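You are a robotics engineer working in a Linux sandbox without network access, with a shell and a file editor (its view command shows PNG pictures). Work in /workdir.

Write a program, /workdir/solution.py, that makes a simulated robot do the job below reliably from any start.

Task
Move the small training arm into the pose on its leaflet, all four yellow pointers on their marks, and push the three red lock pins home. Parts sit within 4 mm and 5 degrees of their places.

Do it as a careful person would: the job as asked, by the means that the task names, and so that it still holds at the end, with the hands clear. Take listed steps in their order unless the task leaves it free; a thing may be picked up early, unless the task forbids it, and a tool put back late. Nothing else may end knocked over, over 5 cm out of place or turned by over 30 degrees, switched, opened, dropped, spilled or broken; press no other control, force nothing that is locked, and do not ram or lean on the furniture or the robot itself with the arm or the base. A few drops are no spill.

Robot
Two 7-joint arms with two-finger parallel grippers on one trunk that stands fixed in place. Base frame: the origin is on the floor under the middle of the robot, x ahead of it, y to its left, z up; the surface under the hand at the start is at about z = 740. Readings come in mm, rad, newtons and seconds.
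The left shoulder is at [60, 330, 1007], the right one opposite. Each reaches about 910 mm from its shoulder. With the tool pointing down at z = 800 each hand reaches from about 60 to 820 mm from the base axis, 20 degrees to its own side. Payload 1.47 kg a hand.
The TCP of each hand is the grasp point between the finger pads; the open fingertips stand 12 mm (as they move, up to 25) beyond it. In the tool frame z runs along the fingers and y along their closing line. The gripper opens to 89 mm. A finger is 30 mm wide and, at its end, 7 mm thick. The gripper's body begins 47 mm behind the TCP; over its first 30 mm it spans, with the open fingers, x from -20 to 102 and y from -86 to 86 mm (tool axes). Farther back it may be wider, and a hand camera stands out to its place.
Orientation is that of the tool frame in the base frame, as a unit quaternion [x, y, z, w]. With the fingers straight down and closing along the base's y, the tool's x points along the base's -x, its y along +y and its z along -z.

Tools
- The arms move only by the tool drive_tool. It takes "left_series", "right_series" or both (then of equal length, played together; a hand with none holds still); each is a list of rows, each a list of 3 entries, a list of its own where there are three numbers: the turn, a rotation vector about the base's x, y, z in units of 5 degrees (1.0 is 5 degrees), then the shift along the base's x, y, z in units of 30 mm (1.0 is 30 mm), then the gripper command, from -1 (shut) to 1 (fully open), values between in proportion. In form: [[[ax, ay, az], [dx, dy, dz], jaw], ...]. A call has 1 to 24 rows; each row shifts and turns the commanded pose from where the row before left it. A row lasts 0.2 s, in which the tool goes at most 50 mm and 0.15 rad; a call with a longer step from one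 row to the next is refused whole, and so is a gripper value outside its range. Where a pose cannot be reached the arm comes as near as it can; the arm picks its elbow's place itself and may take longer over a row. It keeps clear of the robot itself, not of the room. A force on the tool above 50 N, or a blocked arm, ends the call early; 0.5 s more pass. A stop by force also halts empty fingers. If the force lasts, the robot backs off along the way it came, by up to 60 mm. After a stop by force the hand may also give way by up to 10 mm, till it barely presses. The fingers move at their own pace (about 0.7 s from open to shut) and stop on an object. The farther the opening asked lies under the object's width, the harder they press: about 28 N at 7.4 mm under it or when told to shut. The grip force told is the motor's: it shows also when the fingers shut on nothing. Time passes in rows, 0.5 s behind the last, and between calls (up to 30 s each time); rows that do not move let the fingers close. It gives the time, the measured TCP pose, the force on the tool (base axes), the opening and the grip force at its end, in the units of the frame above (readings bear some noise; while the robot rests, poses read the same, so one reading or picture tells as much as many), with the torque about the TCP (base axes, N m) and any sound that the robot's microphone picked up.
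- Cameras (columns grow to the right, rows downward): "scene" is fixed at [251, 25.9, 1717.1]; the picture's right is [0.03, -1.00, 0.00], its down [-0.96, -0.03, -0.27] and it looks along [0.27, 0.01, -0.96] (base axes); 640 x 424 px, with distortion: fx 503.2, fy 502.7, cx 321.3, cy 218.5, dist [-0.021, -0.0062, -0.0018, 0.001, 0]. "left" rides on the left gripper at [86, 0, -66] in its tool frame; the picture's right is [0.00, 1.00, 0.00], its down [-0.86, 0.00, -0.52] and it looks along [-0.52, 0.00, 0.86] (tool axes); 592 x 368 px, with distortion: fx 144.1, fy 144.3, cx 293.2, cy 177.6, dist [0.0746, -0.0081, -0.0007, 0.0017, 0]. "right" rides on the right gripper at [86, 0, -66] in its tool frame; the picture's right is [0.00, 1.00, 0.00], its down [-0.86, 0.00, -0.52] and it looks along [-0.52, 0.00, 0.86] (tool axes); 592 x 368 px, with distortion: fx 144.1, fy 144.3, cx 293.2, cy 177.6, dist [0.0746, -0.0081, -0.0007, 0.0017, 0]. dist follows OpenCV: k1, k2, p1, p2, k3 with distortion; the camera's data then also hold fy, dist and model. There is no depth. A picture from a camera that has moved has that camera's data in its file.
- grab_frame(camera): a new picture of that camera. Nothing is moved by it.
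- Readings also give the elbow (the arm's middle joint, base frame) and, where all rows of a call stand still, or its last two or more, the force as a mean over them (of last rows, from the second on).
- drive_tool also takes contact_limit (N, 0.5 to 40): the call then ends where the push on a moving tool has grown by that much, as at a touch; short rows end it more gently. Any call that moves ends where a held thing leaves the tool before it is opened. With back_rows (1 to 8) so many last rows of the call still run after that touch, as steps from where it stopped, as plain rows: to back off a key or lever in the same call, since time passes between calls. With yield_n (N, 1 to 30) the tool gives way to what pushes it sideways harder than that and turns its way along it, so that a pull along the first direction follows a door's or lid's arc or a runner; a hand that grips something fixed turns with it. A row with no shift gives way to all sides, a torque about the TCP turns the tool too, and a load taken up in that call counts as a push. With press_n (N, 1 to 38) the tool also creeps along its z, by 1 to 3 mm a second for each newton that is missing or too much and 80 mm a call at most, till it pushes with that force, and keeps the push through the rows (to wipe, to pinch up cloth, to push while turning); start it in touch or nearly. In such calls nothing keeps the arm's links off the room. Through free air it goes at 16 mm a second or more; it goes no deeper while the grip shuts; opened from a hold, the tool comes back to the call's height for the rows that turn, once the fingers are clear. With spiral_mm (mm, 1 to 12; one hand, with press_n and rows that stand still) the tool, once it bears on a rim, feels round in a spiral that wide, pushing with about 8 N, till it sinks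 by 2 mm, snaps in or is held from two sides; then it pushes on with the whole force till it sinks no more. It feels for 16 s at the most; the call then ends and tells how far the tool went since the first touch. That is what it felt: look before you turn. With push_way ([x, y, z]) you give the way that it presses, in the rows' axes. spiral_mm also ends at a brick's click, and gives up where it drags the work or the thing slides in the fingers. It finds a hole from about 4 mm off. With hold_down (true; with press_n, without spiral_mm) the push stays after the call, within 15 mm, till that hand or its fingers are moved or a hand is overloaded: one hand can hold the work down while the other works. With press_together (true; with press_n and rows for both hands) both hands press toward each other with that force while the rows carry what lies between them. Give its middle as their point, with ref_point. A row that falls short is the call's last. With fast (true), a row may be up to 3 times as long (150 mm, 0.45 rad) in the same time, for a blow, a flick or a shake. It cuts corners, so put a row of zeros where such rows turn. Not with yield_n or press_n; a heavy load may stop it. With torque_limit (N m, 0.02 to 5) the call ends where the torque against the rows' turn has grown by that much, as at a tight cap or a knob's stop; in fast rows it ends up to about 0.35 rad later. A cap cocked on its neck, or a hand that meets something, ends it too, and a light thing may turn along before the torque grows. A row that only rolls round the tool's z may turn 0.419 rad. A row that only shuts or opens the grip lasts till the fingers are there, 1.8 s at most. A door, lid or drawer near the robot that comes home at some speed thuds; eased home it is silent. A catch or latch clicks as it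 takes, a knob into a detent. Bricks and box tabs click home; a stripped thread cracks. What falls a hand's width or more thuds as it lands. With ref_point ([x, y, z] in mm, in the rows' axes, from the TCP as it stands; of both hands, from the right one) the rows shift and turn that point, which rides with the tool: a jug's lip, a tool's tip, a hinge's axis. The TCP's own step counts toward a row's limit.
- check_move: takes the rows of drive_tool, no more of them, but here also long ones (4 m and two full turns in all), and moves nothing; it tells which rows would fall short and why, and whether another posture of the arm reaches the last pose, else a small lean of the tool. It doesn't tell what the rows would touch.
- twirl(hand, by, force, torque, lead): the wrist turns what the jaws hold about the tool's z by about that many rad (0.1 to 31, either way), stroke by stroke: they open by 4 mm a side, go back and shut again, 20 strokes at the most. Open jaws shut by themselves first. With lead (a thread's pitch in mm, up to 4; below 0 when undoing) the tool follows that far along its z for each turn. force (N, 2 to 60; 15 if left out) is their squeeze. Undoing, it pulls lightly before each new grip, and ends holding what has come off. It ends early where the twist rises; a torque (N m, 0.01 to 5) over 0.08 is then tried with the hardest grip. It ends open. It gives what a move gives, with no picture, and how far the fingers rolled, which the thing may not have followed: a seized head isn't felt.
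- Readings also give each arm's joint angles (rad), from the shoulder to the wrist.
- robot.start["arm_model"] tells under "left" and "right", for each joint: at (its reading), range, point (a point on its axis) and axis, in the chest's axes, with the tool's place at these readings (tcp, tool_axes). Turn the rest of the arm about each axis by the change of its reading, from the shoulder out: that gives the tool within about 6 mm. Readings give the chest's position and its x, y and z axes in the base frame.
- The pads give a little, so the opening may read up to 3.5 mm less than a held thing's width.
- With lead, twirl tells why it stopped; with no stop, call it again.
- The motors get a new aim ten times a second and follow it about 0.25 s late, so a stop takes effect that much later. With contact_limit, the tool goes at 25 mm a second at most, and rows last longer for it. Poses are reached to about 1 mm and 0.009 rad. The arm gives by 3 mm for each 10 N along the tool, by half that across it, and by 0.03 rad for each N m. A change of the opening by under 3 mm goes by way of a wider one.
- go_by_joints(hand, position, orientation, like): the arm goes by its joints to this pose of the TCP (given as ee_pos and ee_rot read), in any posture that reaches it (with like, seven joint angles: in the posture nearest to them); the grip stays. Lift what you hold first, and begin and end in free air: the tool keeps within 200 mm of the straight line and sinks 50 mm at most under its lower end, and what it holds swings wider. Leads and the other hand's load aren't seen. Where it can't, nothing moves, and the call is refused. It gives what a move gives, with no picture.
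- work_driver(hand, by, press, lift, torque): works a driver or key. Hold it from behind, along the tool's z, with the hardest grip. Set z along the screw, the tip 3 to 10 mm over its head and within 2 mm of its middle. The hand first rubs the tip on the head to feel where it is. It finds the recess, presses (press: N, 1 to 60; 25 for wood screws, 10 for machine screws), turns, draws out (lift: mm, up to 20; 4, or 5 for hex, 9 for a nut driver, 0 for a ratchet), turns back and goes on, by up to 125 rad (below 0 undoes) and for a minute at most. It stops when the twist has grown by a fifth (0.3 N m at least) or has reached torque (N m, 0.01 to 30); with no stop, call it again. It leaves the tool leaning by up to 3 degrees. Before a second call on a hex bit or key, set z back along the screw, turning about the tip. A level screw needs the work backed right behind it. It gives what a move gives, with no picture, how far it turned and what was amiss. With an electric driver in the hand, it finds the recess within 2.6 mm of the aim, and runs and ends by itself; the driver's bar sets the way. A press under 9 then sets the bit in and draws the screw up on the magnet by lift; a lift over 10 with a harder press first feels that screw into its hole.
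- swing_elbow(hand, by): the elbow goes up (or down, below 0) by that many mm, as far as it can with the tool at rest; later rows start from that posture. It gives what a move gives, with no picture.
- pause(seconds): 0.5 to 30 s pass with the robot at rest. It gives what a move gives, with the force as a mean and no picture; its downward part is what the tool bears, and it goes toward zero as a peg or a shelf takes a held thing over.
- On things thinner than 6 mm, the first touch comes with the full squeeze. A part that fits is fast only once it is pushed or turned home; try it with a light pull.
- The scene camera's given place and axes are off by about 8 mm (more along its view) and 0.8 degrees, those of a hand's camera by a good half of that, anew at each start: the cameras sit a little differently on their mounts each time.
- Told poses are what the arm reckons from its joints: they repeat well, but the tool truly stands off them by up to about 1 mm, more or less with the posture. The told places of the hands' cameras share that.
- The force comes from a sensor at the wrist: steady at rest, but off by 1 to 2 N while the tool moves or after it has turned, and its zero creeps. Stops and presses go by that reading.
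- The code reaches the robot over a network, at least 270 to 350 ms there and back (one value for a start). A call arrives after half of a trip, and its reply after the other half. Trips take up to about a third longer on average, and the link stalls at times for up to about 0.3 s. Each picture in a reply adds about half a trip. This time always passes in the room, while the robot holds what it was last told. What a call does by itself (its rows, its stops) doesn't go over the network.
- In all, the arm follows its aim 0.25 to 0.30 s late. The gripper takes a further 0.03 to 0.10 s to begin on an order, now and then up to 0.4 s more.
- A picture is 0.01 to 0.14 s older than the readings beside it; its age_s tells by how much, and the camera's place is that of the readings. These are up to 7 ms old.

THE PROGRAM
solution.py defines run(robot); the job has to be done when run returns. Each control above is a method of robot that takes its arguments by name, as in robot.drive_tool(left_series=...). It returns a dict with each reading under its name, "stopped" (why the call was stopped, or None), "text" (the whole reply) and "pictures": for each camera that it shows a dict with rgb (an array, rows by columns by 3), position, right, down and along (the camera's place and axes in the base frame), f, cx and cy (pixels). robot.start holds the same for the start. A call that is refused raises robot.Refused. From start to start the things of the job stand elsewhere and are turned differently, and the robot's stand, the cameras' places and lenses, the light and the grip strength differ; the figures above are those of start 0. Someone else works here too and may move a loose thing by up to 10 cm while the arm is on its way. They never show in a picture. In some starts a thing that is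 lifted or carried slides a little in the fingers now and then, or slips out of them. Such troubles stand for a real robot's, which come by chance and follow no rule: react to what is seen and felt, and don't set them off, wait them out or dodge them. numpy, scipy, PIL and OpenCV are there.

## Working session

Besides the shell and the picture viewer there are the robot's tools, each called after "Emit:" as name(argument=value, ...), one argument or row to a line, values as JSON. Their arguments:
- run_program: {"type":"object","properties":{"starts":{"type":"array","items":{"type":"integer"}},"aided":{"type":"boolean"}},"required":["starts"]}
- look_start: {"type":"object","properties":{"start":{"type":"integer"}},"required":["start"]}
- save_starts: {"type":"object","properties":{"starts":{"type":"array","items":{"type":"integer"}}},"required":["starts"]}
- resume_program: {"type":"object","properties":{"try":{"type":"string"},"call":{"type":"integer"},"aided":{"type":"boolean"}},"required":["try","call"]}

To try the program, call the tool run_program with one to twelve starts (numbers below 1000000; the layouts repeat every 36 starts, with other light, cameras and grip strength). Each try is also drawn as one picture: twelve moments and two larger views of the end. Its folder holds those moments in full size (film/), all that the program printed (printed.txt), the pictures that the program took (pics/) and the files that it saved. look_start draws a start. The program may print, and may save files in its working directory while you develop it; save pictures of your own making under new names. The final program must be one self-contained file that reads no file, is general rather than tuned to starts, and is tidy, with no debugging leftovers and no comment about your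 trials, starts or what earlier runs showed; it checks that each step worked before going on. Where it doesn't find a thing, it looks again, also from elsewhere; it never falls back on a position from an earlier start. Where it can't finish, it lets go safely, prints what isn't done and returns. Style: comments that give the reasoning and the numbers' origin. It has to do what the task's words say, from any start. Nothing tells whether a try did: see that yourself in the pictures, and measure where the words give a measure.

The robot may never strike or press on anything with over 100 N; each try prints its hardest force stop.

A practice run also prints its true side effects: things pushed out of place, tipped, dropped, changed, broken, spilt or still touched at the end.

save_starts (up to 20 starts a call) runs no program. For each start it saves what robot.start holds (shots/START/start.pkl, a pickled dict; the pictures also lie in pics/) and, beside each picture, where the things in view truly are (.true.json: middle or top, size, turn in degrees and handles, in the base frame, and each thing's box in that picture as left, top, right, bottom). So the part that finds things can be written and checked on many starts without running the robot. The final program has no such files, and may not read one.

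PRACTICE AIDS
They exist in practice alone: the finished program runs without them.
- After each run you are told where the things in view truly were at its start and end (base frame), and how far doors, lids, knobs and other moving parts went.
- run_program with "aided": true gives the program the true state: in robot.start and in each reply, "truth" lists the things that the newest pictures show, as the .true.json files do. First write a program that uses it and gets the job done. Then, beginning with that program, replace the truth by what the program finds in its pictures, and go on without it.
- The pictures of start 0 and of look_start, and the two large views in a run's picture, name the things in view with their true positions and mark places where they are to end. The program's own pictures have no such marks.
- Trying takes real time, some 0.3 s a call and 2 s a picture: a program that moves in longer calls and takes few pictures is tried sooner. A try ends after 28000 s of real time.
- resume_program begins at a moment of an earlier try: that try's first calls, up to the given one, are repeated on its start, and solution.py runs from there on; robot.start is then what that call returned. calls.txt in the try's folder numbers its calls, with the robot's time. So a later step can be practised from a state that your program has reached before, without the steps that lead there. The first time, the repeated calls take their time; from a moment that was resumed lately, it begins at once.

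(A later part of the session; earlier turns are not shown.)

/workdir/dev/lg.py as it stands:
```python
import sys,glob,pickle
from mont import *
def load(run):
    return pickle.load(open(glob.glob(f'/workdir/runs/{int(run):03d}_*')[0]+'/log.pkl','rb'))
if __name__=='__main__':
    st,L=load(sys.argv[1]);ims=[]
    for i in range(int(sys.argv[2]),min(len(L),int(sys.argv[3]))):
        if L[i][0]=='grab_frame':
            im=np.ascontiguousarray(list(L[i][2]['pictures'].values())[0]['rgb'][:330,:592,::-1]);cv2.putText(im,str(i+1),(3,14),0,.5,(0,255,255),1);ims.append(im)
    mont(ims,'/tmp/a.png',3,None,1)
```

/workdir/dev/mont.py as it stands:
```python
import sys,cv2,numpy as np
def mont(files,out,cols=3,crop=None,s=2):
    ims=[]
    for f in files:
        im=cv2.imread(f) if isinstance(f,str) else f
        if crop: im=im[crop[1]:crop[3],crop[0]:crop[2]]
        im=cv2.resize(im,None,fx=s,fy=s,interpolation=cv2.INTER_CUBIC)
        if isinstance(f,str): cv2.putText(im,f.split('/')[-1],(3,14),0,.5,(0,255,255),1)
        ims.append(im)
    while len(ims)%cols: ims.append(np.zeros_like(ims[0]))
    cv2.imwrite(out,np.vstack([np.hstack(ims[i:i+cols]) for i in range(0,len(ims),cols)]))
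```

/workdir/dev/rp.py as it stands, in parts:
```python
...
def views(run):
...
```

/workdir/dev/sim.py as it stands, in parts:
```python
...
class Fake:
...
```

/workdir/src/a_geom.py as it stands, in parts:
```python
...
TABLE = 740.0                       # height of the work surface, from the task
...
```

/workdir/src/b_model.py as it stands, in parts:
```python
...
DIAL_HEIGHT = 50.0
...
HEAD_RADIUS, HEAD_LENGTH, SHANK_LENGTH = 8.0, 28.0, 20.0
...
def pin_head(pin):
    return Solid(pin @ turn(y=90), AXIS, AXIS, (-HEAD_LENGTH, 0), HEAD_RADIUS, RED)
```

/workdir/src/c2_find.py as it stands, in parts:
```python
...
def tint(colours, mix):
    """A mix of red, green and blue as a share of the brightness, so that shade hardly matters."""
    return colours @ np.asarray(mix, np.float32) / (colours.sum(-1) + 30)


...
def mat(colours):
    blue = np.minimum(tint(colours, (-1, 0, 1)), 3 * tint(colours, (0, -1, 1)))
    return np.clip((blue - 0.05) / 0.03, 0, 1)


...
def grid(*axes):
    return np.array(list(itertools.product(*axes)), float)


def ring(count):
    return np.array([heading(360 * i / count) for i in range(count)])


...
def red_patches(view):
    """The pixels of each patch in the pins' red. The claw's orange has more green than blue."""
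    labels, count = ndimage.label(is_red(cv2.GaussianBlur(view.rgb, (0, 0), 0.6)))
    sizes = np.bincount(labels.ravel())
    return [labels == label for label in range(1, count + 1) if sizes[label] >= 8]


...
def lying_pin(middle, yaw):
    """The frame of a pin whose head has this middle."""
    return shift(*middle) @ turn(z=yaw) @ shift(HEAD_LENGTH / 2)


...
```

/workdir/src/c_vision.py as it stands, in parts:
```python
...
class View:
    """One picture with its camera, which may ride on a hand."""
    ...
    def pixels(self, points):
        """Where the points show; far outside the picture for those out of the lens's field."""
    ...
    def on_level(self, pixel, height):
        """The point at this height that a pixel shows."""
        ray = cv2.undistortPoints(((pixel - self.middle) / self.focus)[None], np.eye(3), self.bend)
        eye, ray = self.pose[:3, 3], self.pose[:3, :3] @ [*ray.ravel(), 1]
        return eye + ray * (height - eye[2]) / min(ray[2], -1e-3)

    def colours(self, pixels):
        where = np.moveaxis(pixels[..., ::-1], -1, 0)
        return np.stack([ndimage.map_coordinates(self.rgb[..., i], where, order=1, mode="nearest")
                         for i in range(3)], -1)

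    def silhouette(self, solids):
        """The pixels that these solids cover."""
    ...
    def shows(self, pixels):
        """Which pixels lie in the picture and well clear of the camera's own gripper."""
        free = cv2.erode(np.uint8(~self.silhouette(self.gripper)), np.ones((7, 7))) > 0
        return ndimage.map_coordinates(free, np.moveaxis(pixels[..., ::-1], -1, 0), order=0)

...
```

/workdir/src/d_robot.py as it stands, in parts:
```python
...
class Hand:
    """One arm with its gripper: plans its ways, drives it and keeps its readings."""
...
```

View /tmp/a.png

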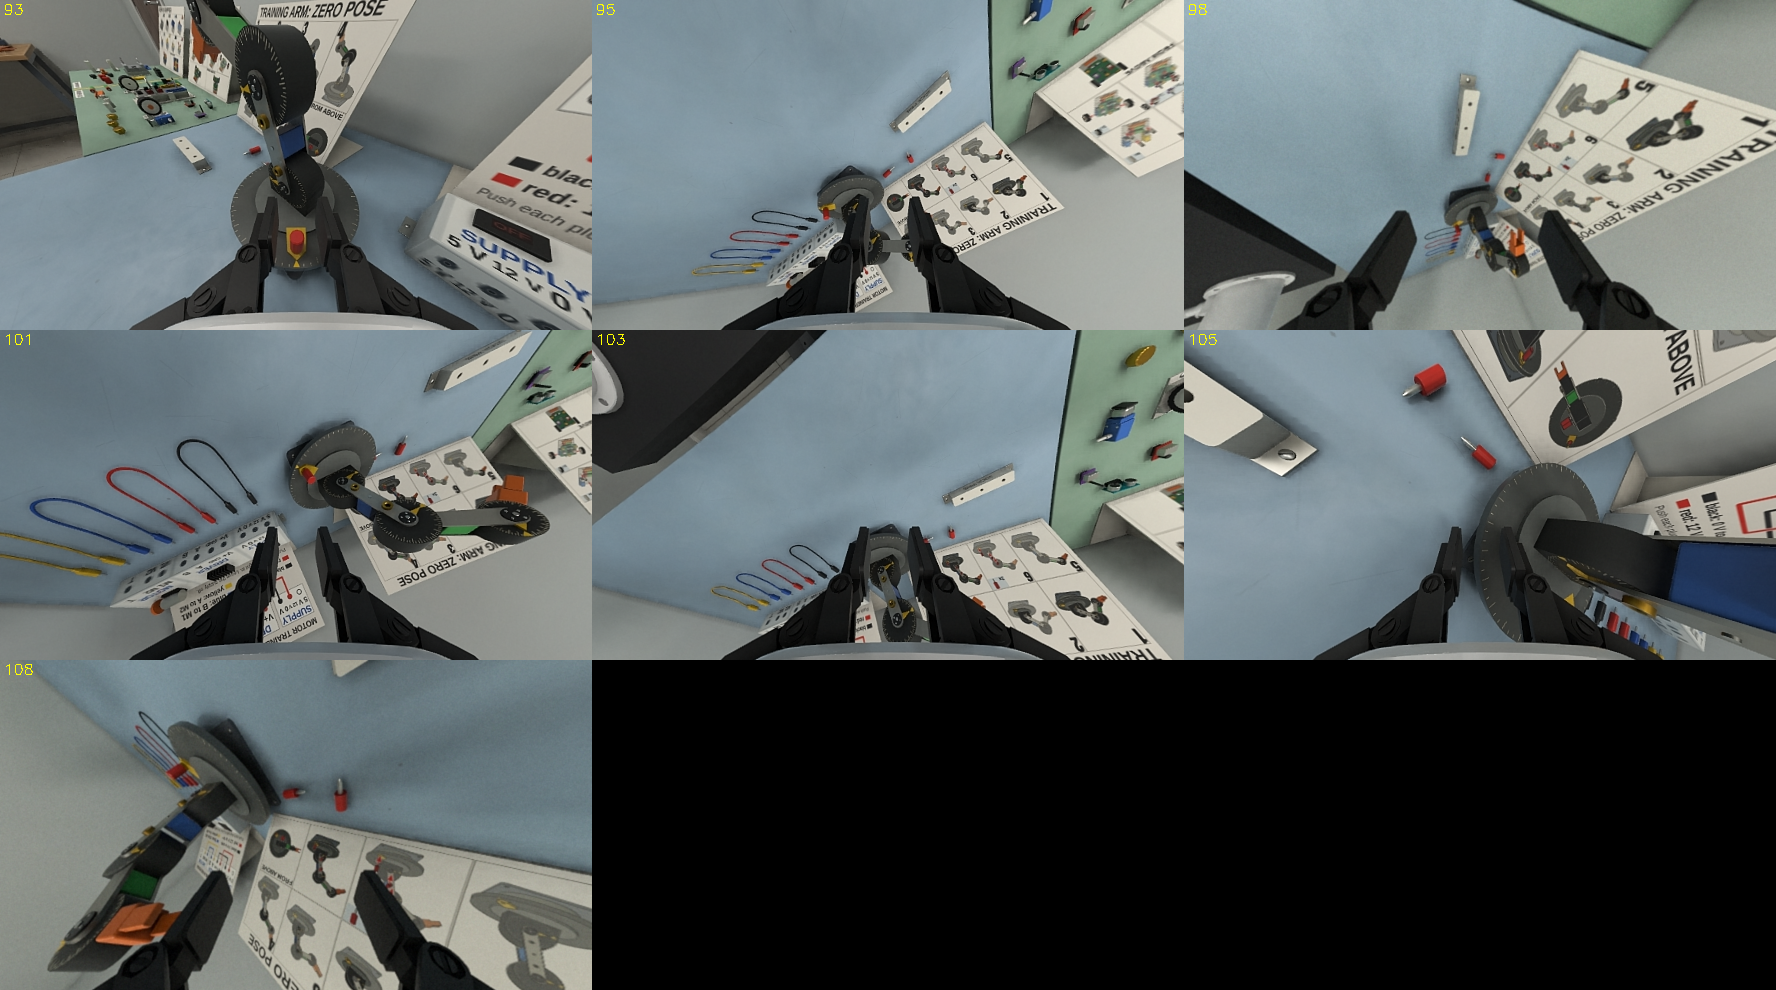

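```bash
cd /workdir/dev && export OMP_NUM_THREADS=1 && cat > t6.py <<'E'
from rp import *
V,arm=views(13);arm.locked=['turntable']
for i in (93,95,98,101,103,105,108):
    view=V[i];print(i)
    for patch in red_patches(view):
        pixel = np.array(ndimage.center_of_mass(patch)[::-1])
        m0 = view.on_level(pixel, TABLE + DIAL_HEIGHT + HEAD_RADIUS)
        m = view.on_level(pixel, TABLE + HEAD_RADIUS)
        if not(400<m[0]<800 and -300<m[1]<300): continue
        around = view.pixels(m + 35 * ring(16)); around = around[view.shows(around)]
        c=view.colours(around)
        size = patch.sum() / max(view.silhouette([pin_head(lying_pin(m, 0))]).sum(), 1)
        print('  ',pixel,m,np.linalg.norm(m0[:2]-arm.stand[:2]).round(),'mat',mat(c).mean().round(2),np.median(c,0),np.median(tint(c,(-1,0,1))).round(3),np.median(3*tint(c,(0,-1,1))).round(3),'size',round(size,2))
E
python t6.py; cat sim.py
```

```text
93
   [254.62 149.72] [681.1   45.34 748.  ] 145.0 mat 0.26 [115.29 132.21 141.06] 0.059 0.059 size 0.59
   [296.51 240.65] [ 588.86 -205.77  748.  ] 74.0 mat 0.0 [71.99 72.99 62.37] -0.014 -0.054 size 0.88
95
   [317.96 158.89] [682.5   44.55 748.  ] 214.0 mat 0.34 [124.81 143.84 152.9 ] 0.061 0.063 size 0.45
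   [294.31 173.16] [665.87 -42.3  748.  ] 142.0 mat 0.28 [118.42 135.91 143.9 ] 0.061 0.063 size 0.57
98
   [315.59 155.89] [683.83  41.31 748.  ] 251.0 mat 0.04 [120.98 140.29 147.43] 0.06 0.046 size 0.49
   [303.  177.5] [670.24 -48.22 748.  ] 178.0 mat 0.07 [107.63 123.78 130.23] 0.058 0.049 size 0.37
101
   [399.62 118.83] [681.55  44.2  748.  ] 149.0 mat 0.34 [115.9  133.86 142.84] 0.061 0.063 size 0.58
   [308.77 146.83] [ 632.55 -205.86  748.  ] 66.0 mat 0.0 [59.81 61.39 52.43] -0.016 -0.063 size 1.22
103
   [359.43 203.91] [682.89  44.57 748.  ] 203.0 mat 0.33 [122.18 140.03 149.95] 0.061 0.063 size 0.53
   [333.19 210.75] [666.62 -34.79 748.  ] 137.0 mat 0.42 [113.92 131.74 140.74] 0.064 0.063 size 0.26
105
   [246.51  48.97] [682.17  45.38 748.  ] 194.0 mat 0.32 [125.91 144.6  154.21] 0.06 0.063 size 0.8
   [299.7  127.14] [668.09 -41.64 748.  ] 134.0 mat 0.3 [118.94 137.19 146.18] 0.06 0.061 size 0.8
108
   [289.92 133.31] [672.07 -47.   748.  ] 179.0 mat 0.04 [ 82.94  96.25 100.9 ] 0.059 0.045 size 0.61
   [340.7  141.12] [685.65  43.24 748.  ] 240.0 mat 0.1 [ 87.72 102.88 108.53] 0.059 0.046 size 0.69
import sys,pickle,time
exec(''.join(open('/workdir/src/'+f).read() for f in ['a_geom.py','b_model.py','c_vision.py','c2_find.py','d_robot.py']))
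np.set_printoptions(precision=2,suppress=True,linewidth=200)
class Fake:
    def __init__(s,n):
        s.start=pickle.load(open(f'/workdir/shots/{n}/start.pkl','rb'));s.st=dict(s.start)
        s.l={h:Limb(s.start,h) for h in('left','right')}
        s.aim={h:s.l[h].forward(np.array([s.start[h+'_joint angles']]))[0][0] for h in s.l}
    def drive_tool(s,**kw):
        for h in s.l:
            q=np.array([s.st[h+'_joint angles']])
            for r in kw.get(h+'_series',[]):
                assert np.linalg.norm(r[0])*5<8.59 and np.linalg.norm(r[1])*30<50
                a=s.aim[h];b=turn(*np.array(r[0])*5)@a;b[:3,3]=a[:3,3]+np.array(r[1])*30;s.aim[h]=b
                q,m=s.l[h].toward(q,b[None],3)
            P=s.l[h].forward(q)[0][0]
            s.st.update({h+'_joint angles':q[0],h+'_ee_pos':P[:3,3],h+'_ee_rot':Rotation.from_matrix(P[:3,:3]).as_quat()})
        return dict(s.st)
TB=Solid(np.eye(4),(-500,2000),(-2000,2000),(0,TABLE))
def hold(stand,ang,link,side,lean,back=0):
    F=link_frames(stand,ang)[link]
    return F@shift({3:57.5,4:56,5:42}[link],0,-5)@turn(y=lean)@turn(z=0 if side>0 else 180)@shift(z=-12-back)
```

```bash
cd /workdir/dev && export OMP_NUM_THREADS=1 && cat > t7.py <<'E'
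from sim import *
import json
for s in range(24):
    r=Fake(s);d=r.start;n=[]
    for c in('scene','left','right'):
        n+=json.load(open(f'../shots/{s}/pics/000_{c}.true.json'))['things']
    b=np.array([x for x in n if x['name']=='training arm turntable'][0]['pivot'][:2])
    out=[]
    for c in('right','left','scene'):
        v=View(d['pictures'][c],None if c=='scene' else Hand(r,c,d))
        p=v.pixels(grid(range(380,600,10),range(-350,250,10),[TABLE]));ok=v.shows(p)
        col=v.colours(p[ok]);m=np.median(col,0)
        out.append('%s %3d (%3.0f %3.0f %3.0f) r/g %.2f b/g %.2f'%(c[0],ok.sum()//10,*m,m[0]/m[1],m[2]/m[1]))
    print(s,b,' | '.join(out))
E
python t7.py; python - <<'E'
from mont import *
mont([f'../shots/{s}/pics/000_scene.png' for s in range(0,24,2)],'/tmp/a.png',3,None,1)
E
```

```text
0 [ 625. -165.] r 132 (114 131 141) r/g 0.87 b/g 1.07 | l 132 (110 129 136) r/g 0.86 b/g 1.06 | s 132 (107 128 141) r/g 0.84 b/g 1.10
1 [ 675. -115.] r 132 (118 136 146) r/g 0.87 b/g 1.07 | l  96 (114 131 140) r/g 0.87 b/g 1.07 | s 132 (107 123 128) r/g 0.87 b/g 1.05
2 [625. -65.] r 132 (104 128 145) r/g 0.81 b/g 1.13 | l 114 ( 92 111 126) r/g 0.83 b/g 1.13 | s 132 ( 96 117 130) r/g 0.82 b/g 1.11
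3 [ 625. -215.] r 115 (148 171 186) r/g 0.87 b/g 1.09 | l 132 (128 148 164) r/g 0.86 b/g 1.11 | s 132 (112 128 140) r/g 0.88 b/g 1.09
4 [ 675. -165.] r 132 (141 169 185) r/g 0.83 b/g 1.10 | l 132 (131 150 162) r/g 0.87 b/g 1.08 | s 119 (129 145 154) r/g 0.89 b/g 1.06
5 [ 625. -165.] r 132 (100 121 130) r/g 0.82 b/g 1.07 | l 132 (113 137 139) r/g 0.83 b/g 1.02 | s 132 (114 132 139) r/g 0.86 b/g 1.05
6 [ 675. -215.] r 132 (160 190 215) r/g 0.84 b/g 1.13 | l  55 (142 172 195) r/g 0.82 b/g 1.13 | s 111 (149 171 190) r/g 0.87 b/g 1.11
7 [ 675. -365.] r 132 (102 123 134) r/g 0.83 b/g 1.08 | l 132 (106 123 129) r/g 0.86 b/g 1.05 | s 132 (111 133 146) r/g 0.83 b/g 1.10
8 [ 725. -215.] r 132 (116 141 154) r/g 0.82 b/g 1.09 | l  96 (113 144 164) r/g 0.78 b/g 1.14 | s 132 (108 129 143) r/g 0.83 b/g 1.10
9 [ 625. -215.] r 132 (101 119 130) r/g 0.85 b/g 1.10 | l 132 (103 129 147) r/g 0.79 b/g 1.14 | s 132 (112 130 141) r/g 0.86 b/g 1.08
10 [ 675. -265.] r 132 (101 121 131) r/g 0.83 b/g 1.08 | l 132 (101 128 141) r/g 0.79 b/g 1.10 | s 126 ( 96 112 119) r/g 0.86 b/g 1.07
11 [625. -65.] r 132 (113 136 145) r/g 0.83 b/g 1.06 | l 132 (126 156 172) r/g 0.80 b/g 1.10 | s 132 (115 145 159) r/g 0.80 b/g 1.10
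12 [ 675. -215.] r 114 (118 135 146) r/g 0.87 b/g 1.08 | l 132 (114 140 154) r/g 0.81 b/g 1.10 | s 106 (131 148 156) r/g 0.89 b/g 1.05
13 [ 625. -215.] r 132 (113 132 144) r/g 0.86 b/g 1.09 | l 132 (122 140 152) r/g 0.87 b/g 1.08 | s 132 (107 128 139) r/g 0.84 b/g 1.09
14 [ 675. -165.] r 132 ( 92 115 135) r/g 0.80 b/g 1.17 | l 132 (105 127 147) r/g 0.82 b/g 1.16 | s 128 (115 140 161) r/g 0.82 b/g 1.15
15 [ 625. -115.] r 132 (105 123 132) r/g 0.85 b/g 1.07 | l  77 (121 143 152) r/g 0.85 b/g 1.07 | s 132 (107 121 129) r/g 0.88 b/g 1.06
16 [ 675. -165.] r 132 ( 98 121 135) r/g 0.81 b/g 1.12 | l 132 ( 94 115 130) r/g 0.82 b/g 1.13 | s 132 ( 89 109 124) r/g 0.82 b/g 1.13
17 [ 675. -115.] r 132 ( 94 118 137) r/g 0.79 b/g 1.16 | l 132 (102 133 152) r/g 0.77 b/g 1.15 | s 131 ( 92 120 139) r/g 0.77 b/g 1.16
18 [ 625. -115.] r 132 ( 97 133 154) r/g 0.73 b/g 1.16 | l 132 (114 143 158) r/g 0.80 b/g 1.11 | s 103 (105 129 139) r/g 0.81 b/g 1.08
19 [625. -65.] r 132 ( 88  94  96) r/g 0.94 b/g 1.02 | l 132 ( 97 102 103) r/g 0.95 b/g 1.01 | s 132 ( 92 105 109) r/g 0.88 b/g 1.03
20 [ 675. -365.] r 131 ( 95 122 136) r/g 0.78 b/g 1.12 | l 132 (102 118 123) r/g 0.86 b/g 1.05 | s 132 (104 116 122) r/g 0.89 b/g 1.06
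21 [ 625. -115.] r 132 ( 99 115 123) r/g 0.87 b/g 1.07 | l 132 (110 127 138) r/g 0.87 b/g 1.09 | s 132 (103 122 130) r/g 0.85 b/g 1.07
22 [ 625. -115.] r 132 ( 92 113 122) r/g 0.82 b/g 1.08 | l  79 (110 129 138) r/g 0.85 b/g 1.07 | s 115 ( 95 112 121) r/g 0.85 b/g 1.08
23 [ 725. -215.] r 132 (111 133 147) r/g 0.84 b/g 1.10 | l 132 (108 134 150) r/g 0.80 b/g 1.12 | s 109 ( 94 112 121) r/g 0.84 b/g 1.08
```

View /tmp/a.png

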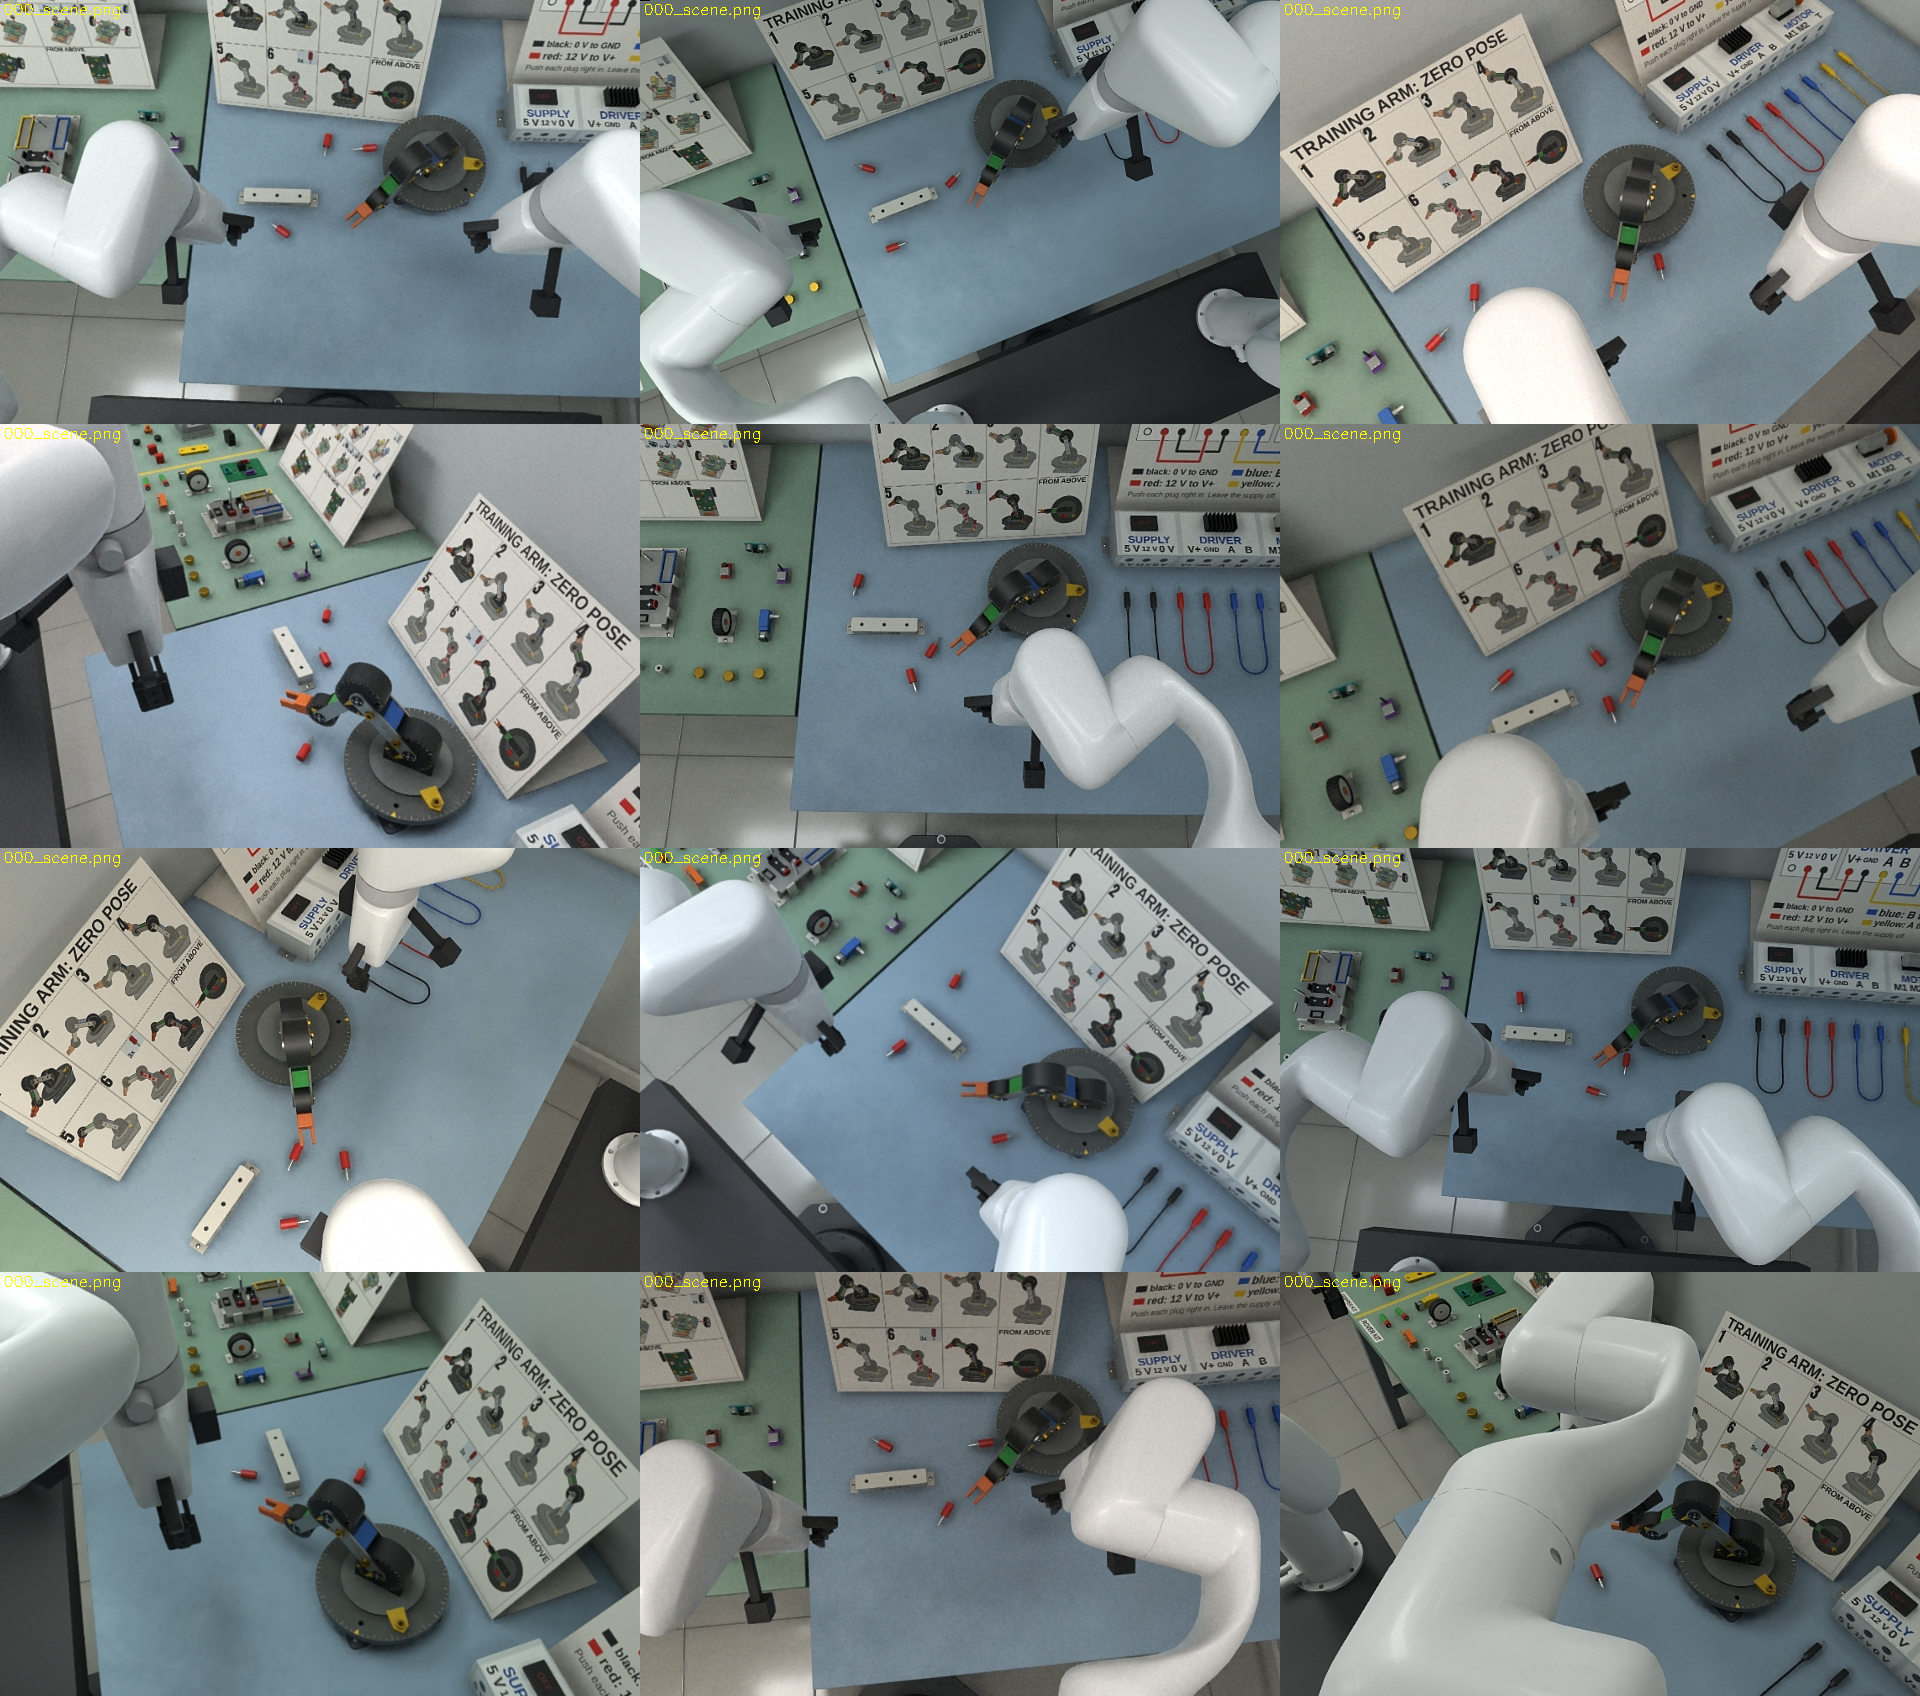

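```bash
cd /workdir/dev && export OMP_NUM_THREADS=1 && cat > t8.py <<'E'
from sim import *
from mont import mont
ims=[]
for s in (19,18,6,20,5,12):
    r=Fake(s);d=r.start
    for c in('right','left','scene'):
        v=View(d['pictures'][c],None if c=='scene' else Hand(r,c,d))
        p=v.pixels(grid(range(380,600,10),range(-350,250,10),[TABLE]));ok=v.shows(p)
        m=np.median(v.colours(p[ok]),0)
        im=np.clip(v.rgb*np.array([110,132,145])/m,0,255).astype(np.uint8)
        ims.append(np.ascontiguousarray(im[:320,:592,::-1]))
mont(ims,'/tmp/a.png',3,None,1)
E
python t8.py
```

```text
(no output)
```

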